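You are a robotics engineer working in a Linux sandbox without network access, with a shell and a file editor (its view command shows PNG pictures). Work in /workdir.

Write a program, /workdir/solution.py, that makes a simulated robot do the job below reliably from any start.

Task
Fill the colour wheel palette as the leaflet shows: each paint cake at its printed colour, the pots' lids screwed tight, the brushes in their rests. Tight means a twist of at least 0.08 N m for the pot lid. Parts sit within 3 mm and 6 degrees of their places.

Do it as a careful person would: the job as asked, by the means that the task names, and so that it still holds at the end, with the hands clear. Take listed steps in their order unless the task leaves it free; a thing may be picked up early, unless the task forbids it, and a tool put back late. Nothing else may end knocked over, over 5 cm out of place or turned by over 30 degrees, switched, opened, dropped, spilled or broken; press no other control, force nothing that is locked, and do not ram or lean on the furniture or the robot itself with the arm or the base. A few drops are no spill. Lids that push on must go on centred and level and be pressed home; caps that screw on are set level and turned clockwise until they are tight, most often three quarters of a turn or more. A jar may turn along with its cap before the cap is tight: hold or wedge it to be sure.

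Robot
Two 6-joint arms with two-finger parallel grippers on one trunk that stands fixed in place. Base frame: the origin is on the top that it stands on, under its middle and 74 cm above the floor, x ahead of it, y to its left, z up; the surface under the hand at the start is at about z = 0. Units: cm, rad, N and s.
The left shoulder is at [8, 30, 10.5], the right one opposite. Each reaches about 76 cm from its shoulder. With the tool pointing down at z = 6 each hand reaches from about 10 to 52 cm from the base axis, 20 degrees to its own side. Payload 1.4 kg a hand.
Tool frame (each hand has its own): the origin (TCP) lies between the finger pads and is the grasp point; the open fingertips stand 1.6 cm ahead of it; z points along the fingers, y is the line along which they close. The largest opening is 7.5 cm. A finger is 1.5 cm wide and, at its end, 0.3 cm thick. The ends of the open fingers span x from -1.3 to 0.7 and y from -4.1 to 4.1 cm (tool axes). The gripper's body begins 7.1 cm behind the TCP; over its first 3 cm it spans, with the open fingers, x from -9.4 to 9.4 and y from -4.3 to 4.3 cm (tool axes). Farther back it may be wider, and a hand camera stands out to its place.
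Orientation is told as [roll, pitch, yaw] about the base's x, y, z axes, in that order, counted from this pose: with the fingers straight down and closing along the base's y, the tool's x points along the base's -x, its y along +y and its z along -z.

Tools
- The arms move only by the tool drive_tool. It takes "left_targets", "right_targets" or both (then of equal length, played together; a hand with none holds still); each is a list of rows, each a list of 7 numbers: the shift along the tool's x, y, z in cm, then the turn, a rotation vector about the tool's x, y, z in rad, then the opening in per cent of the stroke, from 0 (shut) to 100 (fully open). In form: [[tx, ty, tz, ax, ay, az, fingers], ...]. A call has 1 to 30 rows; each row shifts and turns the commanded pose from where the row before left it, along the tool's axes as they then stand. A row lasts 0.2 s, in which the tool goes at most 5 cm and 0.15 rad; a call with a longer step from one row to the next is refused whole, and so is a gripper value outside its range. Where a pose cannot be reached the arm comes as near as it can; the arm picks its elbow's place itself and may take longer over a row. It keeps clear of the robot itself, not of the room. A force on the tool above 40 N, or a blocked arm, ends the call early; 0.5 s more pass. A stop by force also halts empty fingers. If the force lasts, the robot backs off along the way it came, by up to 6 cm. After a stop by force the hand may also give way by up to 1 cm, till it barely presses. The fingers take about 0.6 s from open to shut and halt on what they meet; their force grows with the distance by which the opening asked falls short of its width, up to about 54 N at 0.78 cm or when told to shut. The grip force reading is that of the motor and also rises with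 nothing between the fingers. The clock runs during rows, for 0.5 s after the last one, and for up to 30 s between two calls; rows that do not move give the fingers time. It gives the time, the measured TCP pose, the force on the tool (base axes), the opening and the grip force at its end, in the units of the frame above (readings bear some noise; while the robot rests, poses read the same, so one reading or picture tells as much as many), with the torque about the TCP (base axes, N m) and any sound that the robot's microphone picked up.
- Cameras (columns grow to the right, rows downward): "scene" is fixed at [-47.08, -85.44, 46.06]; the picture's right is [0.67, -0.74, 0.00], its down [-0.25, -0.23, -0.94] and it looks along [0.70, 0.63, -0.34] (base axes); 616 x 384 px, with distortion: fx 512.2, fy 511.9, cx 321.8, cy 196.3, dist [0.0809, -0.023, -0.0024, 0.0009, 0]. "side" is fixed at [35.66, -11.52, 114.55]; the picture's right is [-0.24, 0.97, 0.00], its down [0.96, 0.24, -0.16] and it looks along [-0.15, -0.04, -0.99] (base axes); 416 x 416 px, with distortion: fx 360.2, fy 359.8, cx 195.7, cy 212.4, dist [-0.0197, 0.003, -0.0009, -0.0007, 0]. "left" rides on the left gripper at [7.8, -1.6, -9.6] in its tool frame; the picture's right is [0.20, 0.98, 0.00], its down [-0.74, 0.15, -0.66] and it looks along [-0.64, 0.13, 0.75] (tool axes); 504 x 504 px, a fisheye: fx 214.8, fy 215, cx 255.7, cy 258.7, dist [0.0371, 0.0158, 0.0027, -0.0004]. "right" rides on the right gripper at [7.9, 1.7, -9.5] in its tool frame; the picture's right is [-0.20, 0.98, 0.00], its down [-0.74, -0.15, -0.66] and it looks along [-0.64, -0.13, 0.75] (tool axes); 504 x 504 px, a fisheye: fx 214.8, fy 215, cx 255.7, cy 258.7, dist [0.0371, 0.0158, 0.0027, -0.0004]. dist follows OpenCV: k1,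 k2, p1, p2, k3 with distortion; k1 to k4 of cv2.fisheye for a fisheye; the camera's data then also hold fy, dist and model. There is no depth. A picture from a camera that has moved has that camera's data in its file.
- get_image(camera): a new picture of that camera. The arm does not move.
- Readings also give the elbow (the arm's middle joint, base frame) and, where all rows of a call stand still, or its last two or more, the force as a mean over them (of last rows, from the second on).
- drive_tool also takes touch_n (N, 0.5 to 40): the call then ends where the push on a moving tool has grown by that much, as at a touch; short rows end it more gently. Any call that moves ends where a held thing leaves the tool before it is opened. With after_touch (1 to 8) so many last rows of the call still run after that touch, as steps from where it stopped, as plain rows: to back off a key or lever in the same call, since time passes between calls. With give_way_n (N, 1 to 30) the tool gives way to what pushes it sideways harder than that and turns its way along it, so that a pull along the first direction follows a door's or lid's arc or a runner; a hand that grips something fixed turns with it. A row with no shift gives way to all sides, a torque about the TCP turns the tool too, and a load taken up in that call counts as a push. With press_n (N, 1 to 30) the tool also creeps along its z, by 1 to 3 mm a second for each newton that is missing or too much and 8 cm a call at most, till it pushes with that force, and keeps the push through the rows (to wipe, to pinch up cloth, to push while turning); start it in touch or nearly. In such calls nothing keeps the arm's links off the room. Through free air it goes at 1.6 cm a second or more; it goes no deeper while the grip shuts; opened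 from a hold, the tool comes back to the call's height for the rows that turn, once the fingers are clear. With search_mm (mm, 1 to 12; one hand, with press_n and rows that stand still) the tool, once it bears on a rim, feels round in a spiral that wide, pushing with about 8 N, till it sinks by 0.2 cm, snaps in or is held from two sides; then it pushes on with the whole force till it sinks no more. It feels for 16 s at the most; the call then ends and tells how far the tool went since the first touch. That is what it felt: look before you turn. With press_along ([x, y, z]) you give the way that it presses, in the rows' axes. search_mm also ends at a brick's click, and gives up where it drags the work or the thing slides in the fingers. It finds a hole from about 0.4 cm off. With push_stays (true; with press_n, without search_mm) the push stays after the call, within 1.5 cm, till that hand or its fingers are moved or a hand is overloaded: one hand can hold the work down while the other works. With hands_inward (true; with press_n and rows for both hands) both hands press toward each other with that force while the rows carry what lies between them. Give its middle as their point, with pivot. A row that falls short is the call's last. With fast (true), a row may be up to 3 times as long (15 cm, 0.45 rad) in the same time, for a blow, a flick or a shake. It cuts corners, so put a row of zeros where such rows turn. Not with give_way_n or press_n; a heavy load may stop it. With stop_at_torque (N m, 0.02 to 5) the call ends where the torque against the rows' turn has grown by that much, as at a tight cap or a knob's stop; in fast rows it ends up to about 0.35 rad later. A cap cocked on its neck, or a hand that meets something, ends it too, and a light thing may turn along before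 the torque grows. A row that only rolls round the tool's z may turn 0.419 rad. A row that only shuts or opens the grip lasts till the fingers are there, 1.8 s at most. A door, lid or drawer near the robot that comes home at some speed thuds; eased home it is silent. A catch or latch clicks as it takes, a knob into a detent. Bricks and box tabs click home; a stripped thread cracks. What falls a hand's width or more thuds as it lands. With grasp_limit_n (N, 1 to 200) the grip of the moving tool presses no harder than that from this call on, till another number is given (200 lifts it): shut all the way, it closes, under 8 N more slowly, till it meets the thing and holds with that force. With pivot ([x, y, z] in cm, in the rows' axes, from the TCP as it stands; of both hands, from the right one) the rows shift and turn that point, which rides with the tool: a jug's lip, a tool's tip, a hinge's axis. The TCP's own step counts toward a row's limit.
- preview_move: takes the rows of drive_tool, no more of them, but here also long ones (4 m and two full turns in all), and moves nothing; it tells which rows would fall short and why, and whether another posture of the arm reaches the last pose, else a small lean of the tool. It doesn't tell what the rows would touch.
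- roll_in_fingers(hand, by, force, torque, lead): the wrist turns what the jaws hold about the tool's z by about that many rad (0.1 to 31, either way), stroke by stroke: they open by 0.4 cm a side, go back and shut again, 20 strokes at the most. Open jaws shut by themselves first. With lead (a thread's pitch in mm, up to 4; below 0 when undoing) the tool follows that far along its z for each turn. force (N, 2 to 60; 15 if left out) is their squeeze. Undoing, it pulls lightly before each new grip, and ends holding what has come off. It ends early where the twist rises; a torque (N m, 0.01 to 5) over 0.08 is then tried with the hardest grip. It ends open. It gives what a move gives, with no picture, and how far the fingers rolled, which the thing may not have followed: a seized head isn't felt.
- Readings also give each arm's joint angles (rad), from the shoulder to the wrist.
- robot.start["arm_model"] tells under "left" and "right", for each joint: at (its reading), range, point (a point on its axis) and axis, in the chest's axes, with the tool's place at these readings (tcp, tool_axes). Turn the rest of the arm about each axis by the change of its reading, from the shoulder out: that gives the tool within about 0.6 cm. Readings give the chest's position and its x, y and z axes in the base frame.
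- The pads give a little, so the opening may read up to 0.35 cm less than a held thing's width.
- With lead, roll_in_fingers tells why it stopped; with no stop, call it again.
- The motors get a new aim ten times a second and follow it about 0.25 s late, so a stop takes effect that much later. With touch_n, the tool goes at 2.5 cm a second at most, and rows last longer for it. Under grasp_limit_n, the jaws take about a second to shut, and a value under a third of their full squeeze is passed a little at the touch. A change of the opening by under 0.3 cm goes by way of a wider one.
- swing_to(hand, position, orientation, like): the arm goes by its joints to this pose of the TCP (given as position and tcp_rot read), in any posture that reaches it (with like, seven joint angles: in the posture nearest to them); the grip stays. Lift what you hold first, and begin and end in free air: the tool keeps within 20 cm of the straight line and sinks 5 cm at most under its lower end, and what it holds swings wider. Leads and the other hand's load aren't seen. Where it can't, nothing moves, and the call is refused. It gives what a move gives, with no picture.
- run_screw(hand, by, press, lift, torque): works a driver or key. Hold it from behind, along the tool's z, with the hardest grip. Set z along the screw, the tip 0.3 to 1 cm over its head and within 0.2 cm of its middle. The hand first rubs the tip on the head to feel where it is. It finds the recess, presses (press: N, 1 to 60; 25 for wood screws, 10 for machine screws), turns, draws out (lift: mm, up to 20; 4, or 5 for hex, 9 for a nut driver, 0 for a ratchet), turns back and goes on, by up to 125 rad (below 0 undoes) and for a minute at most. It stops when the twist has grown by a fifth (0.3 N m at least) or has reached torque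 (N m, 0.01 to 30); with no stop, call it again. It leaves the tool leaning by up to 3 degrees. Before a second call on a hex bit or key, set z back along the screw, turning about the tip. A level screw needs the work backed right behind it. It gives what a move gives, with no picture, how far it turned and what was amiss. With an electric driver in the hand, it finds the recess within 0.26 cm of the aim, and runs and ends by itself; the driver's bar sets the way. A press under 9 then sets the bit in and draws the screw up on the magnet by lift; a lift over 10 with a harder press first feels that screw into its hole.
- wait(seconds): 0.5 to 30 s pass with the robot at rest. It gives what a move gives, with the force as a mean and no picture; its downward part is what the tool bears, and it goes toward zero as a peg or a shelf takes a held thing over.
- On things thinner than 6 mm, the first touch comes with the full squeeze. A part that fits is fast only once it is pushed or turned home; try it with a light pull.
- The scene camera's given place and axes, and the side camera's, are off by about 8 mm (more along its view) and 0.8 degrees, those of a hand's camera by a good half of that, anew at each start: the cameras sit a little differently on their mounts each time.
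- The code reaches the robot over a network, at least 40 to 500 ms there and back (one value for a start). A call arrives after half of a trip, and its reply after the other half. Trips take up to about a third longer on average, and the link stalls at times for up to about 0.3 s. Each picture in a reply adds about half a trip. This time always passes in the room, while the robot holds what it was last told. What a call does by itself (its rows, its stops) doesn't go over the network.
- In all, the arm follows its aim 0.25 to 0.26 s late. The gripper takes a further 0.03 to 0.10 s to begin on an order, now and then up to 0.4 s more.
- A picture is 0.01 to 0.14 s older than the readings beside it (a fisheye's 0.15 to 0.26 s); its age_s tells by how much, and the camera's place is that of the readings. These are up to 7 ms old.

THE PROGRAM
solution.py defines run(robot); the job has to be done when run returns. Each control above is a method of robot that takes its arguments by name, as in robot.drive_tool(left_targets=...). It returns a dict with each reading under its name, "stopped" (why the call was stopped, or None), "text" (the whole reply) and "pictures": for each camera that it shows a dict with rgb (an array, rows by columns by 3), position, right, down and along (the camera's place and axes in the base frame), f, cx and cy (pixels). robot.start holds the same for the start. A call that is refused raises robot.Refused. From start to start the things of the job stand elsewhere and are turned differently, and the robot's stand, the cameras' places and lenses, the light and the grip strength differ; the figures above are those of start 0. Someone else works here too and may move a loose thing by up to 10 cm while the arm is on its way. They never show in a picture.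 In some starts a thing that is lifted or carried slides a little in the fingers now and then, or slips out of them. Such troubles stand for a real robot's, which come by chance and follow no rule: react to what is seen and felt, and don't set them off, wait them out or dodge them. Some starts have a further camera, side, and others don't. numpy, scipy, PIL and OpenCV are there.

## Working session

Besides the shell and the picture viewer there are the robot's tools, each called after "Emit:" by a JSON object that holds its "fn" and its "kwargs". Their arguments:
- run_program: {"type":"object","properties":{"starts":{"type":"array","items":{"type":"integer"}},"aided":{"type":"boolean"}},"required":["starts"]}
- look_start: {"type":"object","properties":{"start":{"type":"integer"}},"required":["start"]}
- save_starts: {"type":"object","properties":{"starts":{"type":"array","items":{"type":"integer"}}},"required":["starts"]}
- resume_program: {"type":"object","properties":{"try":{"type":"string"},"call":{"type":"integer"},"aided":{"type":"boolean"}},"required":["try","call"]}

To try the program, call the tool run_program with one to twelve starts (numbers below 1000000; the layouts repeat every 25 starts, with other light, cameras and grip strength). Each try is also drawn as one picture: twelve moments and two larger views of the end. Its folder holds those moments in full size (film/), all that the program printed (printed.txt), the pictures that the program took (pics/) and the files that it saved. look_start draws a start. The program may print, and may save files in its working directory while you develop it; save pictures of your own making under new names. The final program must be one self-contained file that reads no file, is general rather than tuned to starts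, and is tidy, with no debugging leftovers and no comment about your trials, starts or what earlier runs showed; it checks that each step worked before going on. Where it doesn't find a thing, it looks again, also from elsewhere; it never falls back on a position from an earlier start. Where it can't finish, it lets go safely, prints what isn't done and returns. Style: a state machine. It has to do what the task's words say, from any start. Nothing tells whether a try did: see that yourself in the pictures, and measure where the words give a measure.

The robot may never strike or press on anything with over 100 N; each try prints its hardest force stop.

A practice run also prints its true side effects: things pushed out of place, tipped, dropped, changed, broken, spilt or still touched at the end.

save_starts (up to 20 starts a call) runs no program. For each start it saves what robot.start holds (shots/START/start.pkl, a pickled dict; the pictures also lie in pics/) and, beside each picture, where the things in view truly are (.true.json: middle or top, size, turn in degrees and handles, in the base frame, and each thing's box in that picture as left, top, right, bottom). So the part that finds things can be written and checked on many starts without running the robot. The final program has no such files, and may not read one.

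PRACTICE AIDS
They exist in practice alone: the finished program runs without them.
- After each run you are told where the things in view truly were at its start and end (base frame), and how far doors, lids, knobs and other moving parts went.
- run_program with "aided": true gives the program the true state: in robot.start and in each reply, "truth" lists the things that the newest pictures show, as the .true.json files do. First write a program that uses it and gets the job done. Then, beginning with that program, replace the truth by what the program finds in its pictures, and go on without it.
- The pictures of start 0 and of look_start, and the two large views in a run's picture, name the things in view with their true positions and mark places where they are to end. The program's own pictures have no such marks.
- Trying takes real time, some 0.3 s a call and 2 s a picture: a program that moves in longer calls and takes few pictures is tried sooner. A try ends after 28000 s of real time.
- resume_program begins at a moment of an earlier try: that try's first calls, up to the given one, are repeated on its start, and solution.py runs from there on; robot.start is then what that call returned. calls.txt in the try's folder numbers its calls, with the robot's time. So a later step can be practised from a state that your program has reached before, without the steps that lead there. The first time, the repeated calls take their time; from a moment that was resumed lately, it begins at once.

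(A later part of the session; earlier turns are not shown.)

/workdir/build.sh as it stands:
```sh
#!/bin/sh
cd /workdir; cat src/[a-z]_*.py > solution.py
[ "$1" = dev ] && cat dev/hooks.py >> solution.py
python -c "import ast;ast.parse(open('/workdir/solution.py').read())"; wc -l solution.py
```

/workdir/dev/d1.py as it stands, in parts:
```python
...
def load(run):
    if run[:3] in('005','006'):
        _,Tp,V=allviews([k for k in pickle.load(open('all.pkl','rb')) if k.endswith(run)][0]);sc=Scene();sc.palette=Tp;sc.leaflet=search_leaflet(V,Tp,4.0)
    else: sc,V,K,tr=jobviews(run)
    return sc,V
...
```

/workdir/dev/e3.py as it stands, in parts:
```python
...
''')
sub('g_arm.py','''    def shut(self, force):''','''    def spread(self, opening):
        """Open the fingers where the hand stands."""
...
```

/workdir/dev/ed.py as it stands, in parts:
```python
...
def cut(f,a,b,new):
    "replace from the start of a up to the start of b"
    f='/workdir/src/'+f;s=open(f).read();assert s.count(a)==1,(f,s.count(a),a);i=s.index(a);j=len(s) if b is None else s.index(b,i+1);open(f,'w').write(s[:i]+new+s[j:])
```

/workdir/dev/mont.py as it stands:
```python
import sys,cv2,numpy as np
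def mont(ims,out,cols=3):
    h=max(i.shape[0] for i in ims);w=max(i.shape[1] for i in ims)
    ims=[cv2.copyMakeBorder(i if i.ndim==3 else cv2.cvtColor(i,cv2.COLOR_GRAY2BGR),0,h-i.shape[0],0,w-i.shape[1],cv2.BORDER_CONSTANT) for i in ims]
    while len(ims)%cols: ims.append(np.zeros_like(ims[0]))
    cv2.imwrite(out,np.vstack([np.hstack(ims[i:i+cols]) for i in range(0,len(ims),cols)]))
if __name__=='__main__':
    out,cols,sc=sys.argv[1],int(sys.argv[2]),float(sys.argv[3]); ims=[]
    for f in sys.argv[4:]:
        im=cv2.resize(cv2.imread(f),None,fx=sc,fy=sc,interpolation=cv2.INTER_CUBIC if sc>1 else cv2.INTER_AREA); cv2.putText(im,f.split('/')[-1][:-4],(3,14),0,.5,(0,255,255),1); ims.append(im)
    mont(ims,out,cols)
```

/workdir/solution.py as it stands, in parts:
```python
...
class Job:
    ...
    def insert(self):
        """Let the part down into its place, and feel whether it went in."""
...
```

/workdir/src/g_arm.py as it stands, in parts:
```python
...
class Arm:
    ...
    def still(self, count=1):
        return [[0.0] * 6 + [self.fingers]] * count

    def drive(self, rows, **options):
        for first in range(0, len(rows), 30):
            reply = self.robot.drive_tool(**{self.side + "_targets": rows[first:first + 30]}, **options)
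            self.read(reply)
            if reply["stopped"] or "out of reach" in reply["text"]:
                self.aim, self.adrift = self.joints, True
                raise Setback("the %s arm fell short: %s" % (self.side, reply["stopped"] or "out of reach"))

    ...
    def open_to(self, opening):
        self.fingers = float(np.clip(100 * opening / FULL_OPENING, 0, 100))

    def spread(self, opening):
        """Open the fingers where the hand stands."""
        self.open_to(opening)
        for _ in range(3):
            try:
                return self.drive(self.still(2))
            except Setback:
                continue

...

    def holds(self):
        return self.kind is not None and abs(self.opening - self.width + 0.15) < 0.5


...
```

```bash
cd /workdir && cat src/i_parts.py src/j_scene.py src/k_plans.py
```

```text
# ------------------------------------------------------------------ finding the parts

def edge_field(above):
    """The direction of the edges in an overhead picture, as doubled angles, at most 1 long."""
    level = np.log(above.rgb + 15)
    across, along = [cv2.Sobel(level, cv2.CV_32F, 1 - k, k) / 8 for k in (0, 1)]
    field = ((across + 1j * along) ** 2).sum(-1)
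    return field / (cv2.dilate(abs(field), np.ones((3, 3))) + 0.001) * above.shown


def outline_guesses(view, kind, floor):
    """Poses at which a picture shows the outline of a part's top."""
    above = Overhead(view, floor + kind.height, 0.22)
    lines = kind.shape.lines[kind.shape.lines[:, 0, 2] > kind.height - 0.1]
    points, normals = lines[:, 0] @ (1, 1j, 0), lines[:, 2] @ (1, 1j, 0)
    field, offsets = edge_field(above), above.offsets(abs(points).max() + 0.4)
    yaws = np.radians(np.arange(0, 180, 12)) if kind is SPONGE else np.zeros(1)
    scores = []
    for spin in np.exp(1j * yaws):
        near = np.exp(-(abs(offsets[..., None] - spin * points) / 0.16) ** 2)
        scores.append(above.match(field, (near * np.conj(spin * normals) ** 2).sum(-1)).real)
    best = np.argmax(scores, 0)
    return [flat(*above.points[at][:2], floor, yaws[best[at]]) for at in above.peaks(np.max(scores, 0), 0.35, 1.5, 30)]


def brush_guesses(view, height):
    """Poses at which a picture shows a dark green bar."""
    above = Overhead(view, height, 0.22)
    red, green, blue = np.moveaxis(np.log(above.rgb + 12), -1, 0)
    field = np.clip(green - 0.75 * red - 0.25 * blue, -0.2, 0.3) * above.shown
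    offsets, yaws, scores = above.offsets(6.5), np.radians(np.arange(0, 180, 5)), []
    for spin in np.exp(-1j * yaws):
        along, across = abs((offsets * spin).real), abs((offsets * spin).imag)
        sides = [above.match(field, (along < 6) * ((across < 0.35) * 1.0 - (abs((offsets * spin).imag - s) < 0.35))).real
                 for s in (1.15, -1.15)]
        scores.append(np.minimum(*sides))
    best = np.argmax(scores, 0)
    return [flat(*above.points[at][:2], height, yaws[best[at]]) for at in above.peaks(np.max(scores, 0), 0.03, 1.4, 6)]


def refit(view, kind, place, blockers, rough=False):
    """Fit a part that rests at about the given pose."""
    if kind is BRUSH:
        starts = spread_round(place, x=(4.0, 0.25), yaw=(0.05, 0.025)) if rough else \
            spread_round(place, x=(1.0, 0.25), y=(0.9, 0.15), yaw=(0.05, 0.025))
        ends = [starts, starts @ flat(0, 0, 0, math.pi)][:1 + rough]
        return max([best_fit(view, kind.shape, s, [1.0, 0.4, 0.3, 0.001, 0.01, 0.08], blockers, 4.0, 1) for s in ends],
                   key=lambda fit: fit.share + bristle_sign(view, fit.place))
    if rough:
        starts = spread_round(place, x=(0.6, 0.3), y=(0.6, 0.3), yaw=(0.8, 0.1)) if kind is POT else place[None]
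    else:
        starts = spread_round(place, x=(1.2, 0.2), y=(1.2, 0.2), z=(0.6, 0.6))
    slack = [0.5, 0.5, 0.3 if rough else 0.5, 0.01, 0.01, 0.001 if kind.round else 0.2]
    return best_fit(view, kind.shape, starts, slack, blockers, 4.0, 2 if rough else 3)


def bristle_sign(view, place):
    """How much less green a brush is at its ferrule than at the like place of its other end."""
    points = carry(place, np.outer(np.linspace(5.6, 8.0, 7), (1, 0, 0)) * np.array([1, -1])[:, None, None])
    red, green, _ = np.moveaxis(np.log(view.colours(view.pixels(points)) + 12), -1, 0)
    tint = np.where(view.shows(points), green - red, 0.08).mean(1)
    return tint[1] - tint[0]


def colour_of(view, kind, place, blockers):
    """A part's colour against that of the table round it: brightness, red over green, blue over green."""
    if kind is BRUSH:
        face = np.outer(np.linspace(-6, 4.5, 22), (1, 0, 0))
    else:
        radii, height = ((1.9, 2.05), 3.6) if kind is POT else ((0.4, 0.8, 1.15), kind.height)
        face = np.concatenate([outline(r, r, r)[0] for r in radii]) + height * UP
    aside = np.array([5.5, 7.0] if kind is BRUSH else [2.0, 3.0, 4.5]) + kind.width / 2
    ground = np.concatenate([outline(r, r, r, 0.8)[0] for r in aside]) + place[:3, 3] * (1, 1, 0)
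    ground = view.colours(view.pixels(ground[view.shows(ground, 0.4) & ~blockers.hide(view.eye, ground, 0.3)])) + 8
    wood = (ground[:, 0] > 1.08 * ground[:, 1]) & (ground[:, 1] > 1.05 * ground[:, 2])
    face = carry(place, face)
    face = view.colours(view.pixels(face[view.shows(face)])) + 8
    if len(face) < 8 or wood.sum() < max(8, 0.35 * len(wood)):
        return None
    red, green, blue = np.log(np.median(face, 0) / np.median(ground[wood], 0))
    return np.array([(red + green + blue) / 3, red - green, blue - green])


class Spot:
    """A loose part that was seen somewhere; a fallen one may lie in any way, also on the palette."""

    def __init__(self, kind, place, colour, coarse, fallen=False):
        self.kind, self.place, self.colour, self.coarse = kind, place, colour, coarse
        self.weight, self.trust, self.fallen = coarse ** -2, 1.0, fallen

    @property
    def middle(self):
        return carry(self.place, self.kind.middle)

    def solids(self):
        return self.kind.shape.solids_at(self.place)

    def unlike(self, name):
        return norm((self.colour - self.kind.colours[name]) / (0.2 if self.kind is CAKE else 0.3, 0.075, 0.075))

    def merge(self, other):
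        if other.coarse < 1.4 * self.coarse:
            self.place, self.coarse = other.place, other.coarse
        self.colour = np.average([self.colour, other.colour], 0, [self.weight, other.weight])
        self.weight, self.trust = self.weight + other.weight, min(self.trust + 1, 2.5)


def detect(view, blockers):
    """All parts that a picture shows standing on the table."""
    guesses = [(kind, place) for kind in (CAKE, LID, POT, DISH, SPONGE) for place in outline_guesses(view, kind, 0.0)]
    guesses += [(BRUSH, place) for place in brush_guesses(view, STAND_HEIGHT)]
    found, spots = [], []
    for kind, place in guesses:
        middle = carry(place, kind.middle)[None]
        colour = colour_of(view, kind, place, blockers)
        if colour is None or blockers.gap(middle)[0] < 1.0 or blockers.hide(view.eye, middle + 0.8 * UP)[0]:
            continue
        spot = Spot(kind, place, colour, grain(view.eye, middle[0]))
        if min(map(spot.unlike, kind.colours)) < 3.6:
            fit = refit(view, kind, place, blockers, True)
            if fit.share > 0.62 and fit.count > 24:
                spot.place = level(fit.place, place[2, 3])
                found.append((fit.share + 0.2 * (kind is POT), spot))
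    for _, spot in sorted(found, key=lambda item: -item[0]):
        taken = Solids([item for other in spots for item in other.solids()])
        top = spot.place[:3, 3] + spot.kind.height * UP
        if taken.gap(spot.middle[None])[0] > 0.8 and not taken.hide(view.eye, top[None], -0.2)[0]:
            spots.append(spot)
    return spots


def fit_held(view, kind, hold, way):
    """Fit a part in the fingers, where it was taken or has slid to; also tells whether it has swung round."""
    frame, taken = flat(0, 0, 0, way), view.tool @ hold

    def fit(swing, starts, prior):
        slack = abs(frame[:3, :3]) @ np.array([(0.25, 0.004), (0.05, swing), (0.25, 0.004 if kind.round else 0.04)])
        return best_fit(view, kind.shape, starts @ inv(frame), slack.T.ravel(), None, 2.5, 4, prior, -0.05)

    kept = fit(0.06 if kind is BRUSH else 0.02, spread_round(taken @ frame, x=(0.9, 0.12), z=(0.6, 0.2)), taken)
    if kept.share > 0.8:
        return kept, False
    middle = pose(kind.middle)
    swung = best_of(fit(0.06, spread_round(taken @ frame @ middle @ pose(rotation=about(1, swing)), x=(1.0, 0.2),
                                           z=(0.8, 0.2)) @ inv(middle), None) for swing in (-0.6, -0.4, -0.2, 0.2, 0.4, 0.6))
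    return (swung, True) if swung.merit > kept.merit + 0.12 else (kept, False)


def fit_seated(views, kind, seat, blockers):
    """Fit a part that is taken to sit in its place, with no more than its play there."""
    slack = [0.4 if kind is BRUSH else 0.1, 0.1, 0.12 if kind is LID else 0.05, 0.005, 0.005, 0.02]
    starts = spread_round(seat, x=(2 * slack[0], 0.1), y=(0.2, 0.1))
    return best_fit(views, kind.shape, starts, slack, blockers, 2.5, 2, seat)


def fit_fallen(views, kind, starts, blockers, keep=3):
    """Fit a part that may lie in any way."""
    slack = [1.0, 0.5, 0.4, 0.001, 0.08, 0.08] if kind is BRUSH else [0.5] * 3 + [0.15, 0.15, 0.001 if kind.round else 0.15]
    return best_fit(views, kind.shape, starts, slack, blockers, 4.0, keep)


def fit_askew(views, kind, seat, blockers):
    """Fit a part that has caught on the rim of its place."""
    middle = pose(kind.middle)
    leans = [(0.0, 0.0)] + [(tilt * math.cos(way), tilt * math.sin(way))
                            for tilt in (0.17, 0.36) for way in np.arange(8) * math.pi / 4]
    if kind is BRUSH:
        leans = [(0.0, tilt) for tilt in (-0.1, 0.0, 0.1)]
    around = spread_round(seat @ middle @ flat(0, 0, 0.5), x=(1.2, 0.2), y=(1.2, 0.2))
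    return best_of(fit_fallen(views, kind, around @ pose(rotation=turn((*lean, 0.0))) @ inv(middle), blockers, 1)
                   for lean in leans)


# ------------------------------------------------------------------ what is known of the table

class Scene:
    """The palette, the leaflet and the parts, where they were last seen."""

    def __init__(self):
        self.palette = self.leaflet = self.stand = None
        self.parts, self.spots, self.cleared = kit(), [], []

    def furniture(self):
        items = list(FIXTURES)
        if self.palette is not None:
            items += PALETTE.solids_at(self.palette)
            if self.leaflet is None:
                for aside in (-14.0, 14.0):
                    items += LEAFLET.solids_at(behind_palette(self.palette) @ flat(aside, 1.0))
            else:
                items += LEAFLET.solids_at(self.leaflet)
            items.append((self.wall() @ flat(0, 10.0), 150.0, 10.0, 0.0, 0.0, 150.0))
        return items

    def wall(self):
        return behind_palette(self.palette) @ flat(0, 22.0) if self.leaflet is None else self.leaflet @ flat(0, 20.0)

    def seated(self, without=None, palette=None):
        palette = self.palette if palette is None else palette
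        return [item for part in self.parts if part.seated and part is not without
                for item in part.kind.shape.solids_at(palette @ part.seat)]

    def things(self, without=None):
        items = [] if self.stand is None else BRUSH_STAND.solids_at(self.stand)
        return items + self.seated(without) + [item for s in self.spots if s is not without for item in s.solids()]

    def fall(self, hulls, without=None):
        """How far each cloud of points may sink till it meets the table or a thing on it."""
        x, y, z = np.moveaxis(hulls, -1, 0)
        ground = np.zeros(x.shape)
        solids = Solids(PALETTE.solids_at(self.palette) + self.things(without))
        for k, (frame, half) in enumerate(zip(solids.frames, solids.half)):
            over = solids.gap_to(k, np.stack([x, y, np.full(x.shape, frame[2, 3])], -1)) < 0
            ground[over] = np.maximum(ground[over], frame[2, 3] + abs(frame[2, :3]) @ half)
        return (z - ground).min(-1)

    def observe(self, view, arms=()):
        """Bring the list of loose parts up to date with a picture."""
        fixed = self.furniture() + self.seated() + list(arms)
        found = detect(view, Solids(fixed))
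        for old in list(self.spots):
            near = [new for new in found if Solids(old.solids()).gap(new.middle[None])[0] < 0.4]
            same = [new for new in near if new.kind is old.kind and norm(new.colour - old.colour) < 0.6]
            top = old.place[:3, 3] + old.kind.height * UP + np.r_[np.eye(3), -np.eye(3)] * (1.5, 1.5, 0)
            others = Solids(fixed + [item for s in self.spots if s is not old for item in s.solids()])
            if old.fallen:
                found = [new for new in found if new not in near]
            elif same:
                old.merge(same[0])
                found.remove(same[0])
            elif view.shows(top, 0.4).all() and not others.hide(view.eye, top, 0.5).any():
                old.trust -= np.interp(grain(view.eye, old.middle), (0.1, 0.17), (1.3, 0.0))
            elif near:
                old.trust -= 0.5
        self.spots = [spot for spot in self.spots if spot.trust > 0] + found
        for a, b in itertools.combinations([s.place for s in self.spots if s.kind is BRUSH and not s.fallen], 2):
            if abs(norm(a[:3, 3] - b[:3, 3]) - STAND_SPACING) < 0.8:
                self.stand = flat(*(a + b)[:2, 3] / 2, 0.0, yaw_of(a))

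    def whereabouts(self):
        """Which spot each loose part most likely is."""
        parts = [part for part in self.parts if not part.seated]
        costs = np.array([[spot.unlike(part.name) - 0.3 * spot.trust - 0.01 * k if spot.kind is part.kind else 9.0
                           for k, spot in enumerate(self.spots)] for part in parts]).reshape(len(parts), len(self.spots))
        pairs = zip(*linear_sum_assignment(np.minimum(costs, 3.0)))
        return {parts[i]: self.spots[j] for i, j in pairs if costs[i, j] < 3.0}

    def table_points(self, step=4.0):
        """Points of the table at which a part may lie."""
        points = np.stack(np.meshgrid(np.arange(-24, 86, step), np.arange(-100, 60, step), [1.0]), -1).reshape(-1, 3)
        reach = np.minimum(*[norm(points - Linkage(side).foot[:3, 3]) for side in SIDES])
        before_wall = carry(inv(self.wall()), points)[:, 1] < 0
        return points[(reach < 78) & before_wall & (Solids(self.furniture()).gap(points) > 0.6)]


# ------------------------------------------------------------------ choosing how to take and put a part

PITCHES = np.radians((0, 10, 20, 30, 38, 45, 50, -10, -20, -30))
PICK_ROOM, PUT_ROOM = 1.3, 0.7


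def hover_for_pick(kind):
    return max(kind.height, 0.5) - kind.tips + 2.0


def hover_for_put(kind):
    return kind.rim + 1.0


def posture_costs(linkage, tools, hover, opening, solids):
    """How awkward each tool pose is: it has to be in reach and clear, also when raised to hover."""
    joints = np.array([linkage.joints(shifted(tools, rise * UP)) for rise in (0.3, hover)])
    room = linkage.room(joints).min(0)
    costs, able = np.full(room.shape, np.inf), room > 0.07
    body = Body(linkage, opening)
    gaps = body.gaps(joints[:, able], solids).min(0)
    gaps = np.where(body.radii > 1.3, gaps / 2 - 0.05, gaps)
    awkward = np.log1p(np.exp((0.7 - gaps) / 0.25).sum(-1) / 4) + 0.06 / room[able]
    awkward += 1.5 * np.maximum(1.15 - joints[0, able, 2], 0) + 1.5 * linkage.dislike(joints[1, able])
    costs[able] = np.where(gaps.min(-1) > 0.15, awkward + np.square(joints[0, able]) @ (0, 0, 0, 0, 0.6, 0.06), np.inf)
    return costs


class Hand:
    """The ways in which one arm can hold a kind of part, among the given obstacles."""

    def __init__(self, arm, kind, solids):
        self.arm, self.kind, self.solids = arm, kind, solids
        ways = list(itertools.product(PITCHES, kind.ways))
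        self.grips = np.array([kind.grip(*way) for way in ways])
        self.pitches, self.ways = np.array(ways).T
        self.widths = np.where(abs(np.sin(self.ways)) > 0.5, 2 * kind.hull[:, 0].max(), kind.width)

    def holding(self, move):
        """Keep to the one way in which the part now sits in the fingers."""
        self.grips = shifted(inv(self.arm.hold), 0.2 * UP)[None]
        self.pitches, self.ways, self.widths = np.zeros(1), np.array([move.way]), np.array([move.width])
        return self

    def costs(self, place, hover, room):
        """For each grip and each turn of the part, what it costs to hold it at a place."""
        tools = place @ self.kind.turns @ self.grips[:, None]
        costs = np.zeros(tools.shape[:2])
        for width in set(self.widths):
            rows = self.widths == width
            costs[rows] = posture_costs(self.arm.linkage, tools[rows], hover, width + room, self.solids)
        return costs + (1.2 * self.pitches ** 2 + 0.3 * (self.widths - self.kind.width))[:, None]

    def pick_costs(self, place):
        return self.costs(place, hover_for_pick(self.kind), PICK_ROOM)

    def put_costs(self, place):
        return self.costs(place, hover_for_put(self.kind), PUT_ROOM)

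    def seat_costs(self, palette, part):
        """As put_costs, but the camera has to see the palette, and a lid has to turn on from there."""
        place = palette @ part.seat
        costs = self.put_costs(place) + 3.0 * (self.pitches[:, None] + 0.05) ** 2
        cameras = place @ self.kind.turns @ self.grips[:, None] @ self.arm.linkage.mount
        points = carry(inv(cameras), carry(palette, PALETTE.lines[::20, 0]))
        seen = ((unit(points)[..., 2] > 0.5) & (unit(points)[..., 1] < 0.3)).mean(-1)
        costs += 0.25 / (seen + 0.01)
        if self.kind is LID:
            costs = np.mean([np.roll(costs, k, 1) for k in range(7)], 0) + 8 * self.pitches[:, None] ** 2
        return costs


class Move:
    """One arm takes a part from a place and puts it at another; both are turned to suit the grip."""

    def __init__(self, hand, source, pick_costs, goal, put_costs, final):
        totals = pick_costs.min(1) + put_costs.min(1)
        k = totals.argmin()
        self.arm, self.grip, self.width, self.way = hand.arm, hand.grips[k], hand.widths[k], hand.ways[k]
        self.source = source @ hand.kind.turns[pick_costs[k].argmin()]
        self.turn = hand.kind.turns[put_costs[k].argmin()]
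        self.goal, self.final, self.cost = goal @ self.turn, final, totals[k]


def free_places(scene, spot, near, count):
    """Places on the table, well clear of everything, where a part may be set down for a while."""
    known = [s.middle for s in scene.spots] + [Linkage(side).foot[:3, 3] for side in SIDES]
    known += list(carry(scene.palette, outline(*BOARD_HALF, 0.1, 8.0)[0])) + scene.cleared
    hull = cv2.convexHull(np.array(known, np.float32)[:, :2].copy())
    points = np.array([p for p in scene.table_points(2.0) if cv2.pointPolygonTest(hull, tuple(p[:2]), False) > 0])
    yaws = np.radians((0, 45, 90, 135) if spot.kind is BRUSH else (0,))
    places = np.concatenate([pose(points * (1, 1, 0) + spot.kind.floor * UP, about(2, yaw_of(spot.place) + yaw))
                             for yaw in yaws])
    gaps = Solids(scene.furniture() + scene.things(spot)).gap(carry(places, spot.kind.hull)).min(1)
    liking = np.minimum(gaps, 3.5) - 0.08 * np.mean([norm(places[:, :3, 3] - point) for point in near], 0)
    chosen = []
    for k in np.argsort(-liking):
        if gaps[k] > 1.8 and all(norm((places[k] - other)[:3] * (3, 3, 0, 1)).sum() > 4.5 for other in chosen):
            chosen.append(places[k])
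            if len(chosen) == count:
                break
    return chosen


def plan_move(scene, hands, part, spot, working):
    """The next move for a part: straight to its place, or first to where it is better taken from."""
    picks = [hand.pick_costs(spot.place) + 0.15 * (hand.arm is not working) for hand in hands]
    seats = [hand.seat_costs(scene.palette, part) for hand in hands]
    seat = scene.palette @ part.seat
    moves = [Move(hand, spot.place, pick, seat, put, True) for hand, pick, put in zip(hands, picks, seats)]
    bounds = min(pick.min() for pick in picks) + min(put.min() for put in seats) + 3.5
    if min(move.cost for move in moves) > bounds:
        takers = [hand.arm.linkage.base[:3, 3] for hand, costs in zip(hands * 2, picks + seats) if costs.min() < np.inf]
        for place in free_places(scene, spot, takers + [spot.middle], 16):
            onward = min(Move(hand, place, hand.pick_costs(place), seat, put, True).cost
                         for hand, put in zip(hands, seats) if put.min() < np.inf)
            for hand, pick in zip(hands, picks):
                if pick.min() < np.inf and onward < np.inf:
                    moves.append(Move(hand, spot.place, pick, place, hand.put_costs(place), False))
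                    moves[-1].cost += onward + 0.5
    return min(moves, key=lambda move: move.cost)
```

```bash
cd /workdir && cat dev/mock.py && cat dev/ed.py && cat dev/lib.py
```

```text
import lib
from lib import *
import p1,copy,io,contextlib
from multiprocessing import Pool
class Mock:
    class Refused(Exception): pass
    def __init__(s):
        s.start=p1.R.start;s.K={k:Linkage(k) for k in SIDES};s.cmd={k:reading_pose(s.start,k) for k in SIDES};s.q={k:s.K[k].joints(s.cmd[k]) for k in SIDES};s.op={k:7.5 for k in SIDES};s.t=0;s.n=0;s.pics=0;s.rng=np.random.default_rng(0)
    def drive_tool(s,**kw):
        side='left' if 'left_targets' in kw else 'right';rows=kw[side+'_targets'];assert 1<=len(rows)<=30
        for r in rows:
            assert norm(np.array(r[:3]))<=5 and norm(np.array(r[3:6]))<=.15 and np.isfinite(r).all(),r
            s.cmd[side]=nudged(s.cmd[side],np.array(r[:6]));a=s.K[side].joints(s.cmd[side]);assert s.K[side].room(a)>-.01,a
            d=Arm.FRICTION*.9+Arm.SCATTER*s.rng.normal(size=6)*.8+.002;s.q[side]=np.clip(s.q[side],a-d,a+d)
            s.op[side]=r[6]*.075 if r[6]>0 else s.job.move.width-.1
        s.t+=.2*len(rows)+.75;s.n+=1
        T=s.K[side].tool(s.q[side]);e=Rotation.from_matrix(T[:3,:3]@TOOL_DOWN).as_euler('xyz')
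        return {'stopped':None,'text':'',side+'_ft_torque':[0,0,s.tw(rows)],side+'_joint angles':np.insert(s.q[side]*np.where([1,0,0,0,1,1],SIDES[side],1)+(0,0,0,0,math.pi/2,0),2,0).tolist(),side+'_opening':s.op[side],side+'_position':T[:3,3],side+'_tcp_rot':e}
    def swing_to(s,hand,position,orientation,like):
        s.cmd[hand]=pose(position,Rotation.from_euler('xyz',orientation).as_matrix()@TOOL_DOWN);return s.drive_tool(**{hand+'_targets':s.job.arms[hand].still()})
    def preview_move(s,**kw): assert 1<=len(list(kw.values())[0])<=30;return {'text':'ok'}
    def tw(s,rows):
        a=s.job.arm
        if a.kind is LID and a.fingers==0 and norm((a.tool@a.hold-s.job.scene.palette@s.job.part.seat)[:3,3])<.6: s.tot=getattr(s,'tot',0)+sum(r[5] for r in rows)
        elif a.kind is None: s.tot=0
        return .4 if getattr(s,'tot',0)>9.4 else 0
    def get_image(s,camera): s.pics+=1;return s.start
lib.refit=lambda v,k,p,*a,**kw:Fit(p,1,100)
lib.fit_shape=lambda v,s,p,*a,**kw:Fit(p,1,200)
lib.follow_palette=lambda v,p,*a,**kw:Fit(p,1,200)
lib.fit_seated=lambda v,k,p,*a:Fit(p,1,100)
Scene.observe=lambda *a:None
def one(i):
    j0=p1.mk(i);R=Mock();job=Job(R);R.job=job;job.scene=j0.scene;t=time.time();job.looks=99
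    job.find_palette=job.take_stock;o=io.StringIO()
    with contextlib.redirect_stdout(o if __name__=="__main__" else sys.stdout):
        try: job.run()
        except Exception: import traceback;print(traceback.format_exc()[-900:])
    print(i,'cpu',round(time.time()-t),'sim',round(R.t),'calls',R.n,'pics',R.pics,o.getvalue().replace('\n',' | '),flush=True)
if __name__=='__main__':
    Pool(2).map(one,[int(a) for a in sys.argv[1:]],1)
def sub(f,a,b):
    f='/workdir/src/'+f;s=open(f).read();assert s.count(a)==1,(f,s.count(a),a);open(f,'w').write(s.replace(a,b))
def cut(f,a,b,new):
    "replace from the start of a up to the start of b"
    f='/workdir/src/'+f;s=open(f).read();assert s.count(a)==1,(f,s.count(a),a);i=s.index(a);j=len(s) if b is None else s.index(b,i+1);open(f,'w').write(s[:i]+new+s[j:])
import sys,glob,pickle,json,time; sys.path.insert(0,'/workdir/dev')
for _f in sorted(glob.glob('/workdir/src/[a-z]_*.py')): exec(compile(open(_f).read(),_f,'exec'))
import geo
from mont import mont
from xlib import rpy
np.set_printoptions(linewidth=200,suppress=True,precision=3)
def draw(v,items,box=None,s=2,gam=.8):
    x0,y0,x1,y1=box or (0,0,504,340)
    im=cv2.resize((255*(np.clip(v.rgb,0,255)[max(y0,0):y1,max(x0,0):x1,::-1]/255)**gam).astype('u1'),None,fx=s,fy=s,interpolation=cv2.INTER_CUBIC)
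    for sh,T in items:
        P=carry(T,sh.edges(carry(inv(T),v.eye))[:,0])
        for u in v.pixels(P): cv2.circle(im,tuple(((u-[max(x0,0),max(y0,0)]+.5)*s-.5).round().astype(int).tolist()),1 if s>=2 else 0,(0,0,255),-1)
    return im
def around(v,p,r=45):
    u=v.pixels(np.array(p,float)).astype(int); return (u[0]-r,u[1]-r,u[0]+r,u[1]+r)
def rawviews(run):
    L=pickle.load(open(run+'/log.pkl','rb'));fs=[f for f in sorted(glob.glob(run+'/pics/*.png')) if '/000_' not in f];out=[];last=L[0][2];K={s:Linkage(s) for s in SIDES}
    for n,kw,r in L:
        if n in('drive_tool','wait','roll_in_fingers'): last=r
        if n=='get_image':
            p=geo.load(fs[len(out)]);s=kw['camera']
            v=View(p,s,K[s],K[s].joints(reading_pose(last,s)),last[s+'_opening']);v.read=last;v.pic=p;v.file=fs[len(out)];out.append(v)
    return L[0][2],out,K
def allviews(run):
    tr,Tp,L=pickle.load(open('/workdir/dev/all.pkl','rb'))[run];out=[]
    for d in L: v=View.__new__(View);v.__dict__.update(d);out.append(v)
    return tr,Tp,out
def look(v,p,half=4.5,n=400,gam=.7,items=(),raw=True):
    p=np.array(p,float);z=unit(p-v.eye);x=unit(np.cross(z,UP));y=np.cross(z,x);g=np.linspace(-half,half,n)
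    uv=v.pixels(p+g[None,:,None]*x+g[:,None,None]*y).astype('f4')
    im=cv2.remap(np.asarray(v.pic['rgb'],'f4') if raw else v.rgb,uv,None,cv2.INTER_LANCZOS4);im=(255*(np.clip(im,0,255)[...,::-1]/255)**gam).astype('u1').copy()
    for sh,T in items:
        P=carry(T,sh.edges(carry(inv(T),v.eye))[:,0] if hasattr(sh,'edges') else sh)-v.eye;P=P*(norm(p-v.eye)/(P@z))[:,None]
        for a,b in zip(P@x,P@y): cv2.circle(im,(int(round((a+half)/2/half*(n-1))),int(round((b+half)/2/half*(n-1)))),1,(0,0,255),-1)
    return im
def save(ims,cols=4): mont(ims,'/workdir/v/a.png',cols)
def ortho(v,T,x0,x1,y0,y1,z,s=40,gam=.7,grid=1):
    a,b=np.meshgrid(np.arange(x0,x1,1/s),np.arange(y1,y0,-1/s));P=carry(T,np.stack([a,b,a*0+z],-1))
    im=cv2.remap(np.asarray(v.pic['rgb'],'f4'),v.pixels(P).astype('f4'),None,cv2.INTER_LANCZOS4);im=(255*(np.clip(im,0,255)[...,::-1]/255)**gam).astype('u1').copy()
    if grid:
        for x in range(math.ceil(x0),math.ceil(x1),grid):
            cv2.putText(im,str(x),(int((x-x0)*s)-6,12),0,.4,(0,0,255),1)
            for y in range(math.ceil(y0),math.ceil(y1),grid): cv2.circle(im,(int((x-x0)*s),int((y1-y)*s)),1,(0,0,255),-1)
        for y in range(math.ceil(y0),math.ceil(y1),grid): cv2.putText(im,str(y),(0,int((y1-y)*s)+4),0,.4,(0,0,255),1)
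    return im
def jobviews(run):
    run='/workdir/runs/'+run;st,V,K=rawviews(run);J=pickle.load(open(run+'/job.pkl','rb'))
    for s in K: K[s].lens=J['link'][s][0];K[s].set_errors(J['link'][s][1])
    for v in V: v.aim(K[v.side])
    sc=Scene();sc.palette=J['palette'];sc.leaflet=J['leaflet']
    L=pickle.load(open(run+'/log.pkl','rb'));tr={}
    for n,kw,r in L:
        for t in (r or {}).get('truth',[]): tr[t['name'],tuple(t['centre'])]=t
    return sc,V,K,list(tr.values())
class Run:
    """a logged run: views (aimed by the calibration of the next state snapshot), snapshots, notes"""
    def __init__(s,name):
        s.dir=glob.glob('/workdir/runs/'+name+'*')[0];s.L=L=pickle.load(open(s.dir+'/log.pkl','rb'))
        fs=[f for f in sorted(glob.glob(s.dir+'/pics/*.png'),key=lambda f:int(f.split('/')[-1].split('_')[0])) if '/000_' not in f];s.states=[kw for n,kw,r in L if n=='state'];s.notes=[kw for n,kw,r in L if n=='note']
        s.V=[];st=None;last=None;s.calls={r['n']:(n,kw,r) for n,kw,r in L if r and 'n' in r};s.fs=fs
        for n,kw,r in L:
            if n=='state': st=kw
            if n=='get_image': last=r
            if n=='view': s.V.append(dict(kw,state=st,file=fs[len(s.V)],truth=last.get('truth',[]),t=last.get('time_s')))
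        s.byn={v['n']:k for k,v in enumerate(s.V)}
    def link(s,side,snap=None):
        a=(snap or s.states[-1]['snap'])['arms'][side];K=Linkage(side);K.lens=a['lens'];K.set_errors(a['errors']);return K
    def view(s,k):
        d=s.V[k];p=geo.load(d['file']);v=View(p,d['side'],s.link(d['side']),d['joints'],d['opening']);v.pic=p;v.d=d;v.hold=d['hold'];v.snap=d['state']['snap'];return v
    def at(s,n): return s.view(s.byn[n])
    def scene(s,snap):
        sc=Scene();sc.palette,sc.leaflet,sc.stand,sc.cleared=snap['palette'],snap['leaflet'],snap['stand'],list(snap['cleared'])
        for p,d in zip(sc.parts,snap['parts']): p.__dict__.update({k:v for k,v in d.items() if k not in('kind','under')})
        for d in snap['spots']: o=Spot.__new__(Spot);o.__dict__.update(d);o.kind=globals()[d['kind'][1]];sc.spots.append(o)
        return sc
def after(R,n):
    "the snapshot of the first state that begins after call n"
    return next(s['snap'] for s in R.states if s['n']>=n)
def closeup(R,n,half=5,overlay=True,size=500,slack=None):
    v=R.at(n);sn=v.snap;sc=R.scene(sn);p=sc.parts[sn['part']];items=[]
    f=follow_palette(v,sc.palette,Solids(sc.seated()+([] if v.hold is None else p.kind.shape.solids_at(v.tool@v.hold))));P=f.place if f else sc.palette
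    nx=after(R,n)['arms'][v.side]
    T=v.tool@nx['hold'] if v.hold is not None else P@p.seat@sn['move']['turn']
    if v.hold is not None: T=fit_shape(v,p.kind.shape,T,slack or [.2,.2,.2,.03,.03,.03]).place
    if overlay: items=[(PALETTE,P),(p.kind.shape,T)]
    im=look(v,carry(T,p.kind.middle),half,size,items=items);cv2.putText(im,'%d %s'%(n,p.name),(5,18),0,.6,(0,255,255),2);return im
def events(run,pat):
    "call numbers of trace lines that match"
    return [int(l.split()[0]) for l in open(glob.glob('/workdir/runs/'+run+'*')[0]+'/trace.txt') if re.search(pat,l)]
TN=dict(dish='mixing dish',pot='water pot')
def truepal(tr):
    t=next((t for t in tr if 'palette' in t['name']),None)
    return None if t is None else flat(*t['centre'][:2],0,math.radians(t['yaw']))
def truepart(tr,name,near):
    c=[t for t in tr if t['name']==TN.get(name,name+' paint cake')]
    return min(c,key=lambda t:norm(np.array(t['centre'])-near)) if c else None
def inserts(R):
    "(view index, snapshot at insert, went in?)"
    out=[]
    for a,b in zip(R.states,R.states[1:]):
        if a['name']=='insert': out.append((R.byn[a['n']],a['snap'],b['name']!='recover'))
    return out
def heldpic(R,n,half=3.4,size=380,overlay=True):
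    v=R.at(n);sn=after(R,n);sc=R.scene(v.snap);p=sc.parts[v.snap['part']];T=v.tool@sn['arms'][v.side]['hold']
    im=look(v,carry(T,p.kind.middle)-.3*UP,half,size,items=[(p.kind.shape,T),(PALETTE,sn['local'])] if overlay else [])
    cv2.putText(im,'%s %d'%(R.dir[-3:],n),(5,18),0,.6,(0,255,255),2);return im
def reading_pose(reply, side):
    roll, pitch, yaw = reply[side + "_tcp_rot"]
    return pose(reply[side + "_position"], about(2, yaw) @ about(1, pitch) @ about(0, roll) @ TOOL_DOWN)
```

```bash
cd /workdir && python - <<'E'
import sys;sys.path.insert(0,'dev')
from ed import *
cut('g_arm.py','    def spread(self, opening):','    def holds(self):','''    def work_fingers(self, **options):
        """Move the fingers where the hand stands; a stop on the way does not end that."""
        for _ in range(3):
            try:
                return self.drive(self.still(2), **options)
            except Setback:
                continue

    def spread(self, opening):
        self.open_to(opening)
        self.work_fingers()

    def shut(self, force):
        self.fingers = 0.0
        self.work_fingers(grasp_limit_n=force)

''')
E
./build.sh dev && cat dev/drops.py >> solution.py && echo '_DROP=[[34.0,-18.0],[28.5,-23.0],[32.7,-19.4]]' >> solution.py && python -c "import solution" && python - <<'E'
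import json,glob
for i in (13,15,22):
    for f in sorted(glob.glob('/workdir/shots/%d/*scene*.true.json'%i)+glob.glob('/workdir/shots/%d/pics/*scene*.true.json'%i))[:1]:
        d=json.load(open(f));d=d if isinstance(d,list) else d.get('things',d)
        print(i,[t['centre'] for t in d if 'palette' in t['name']])
E
```

```text
2271 solution.py
13 [[34.0, -18.0, 1.3]]
15 [[28.5, -23.0, 1.3]]
22 [[32.7, -19.4, 1.3]]
```

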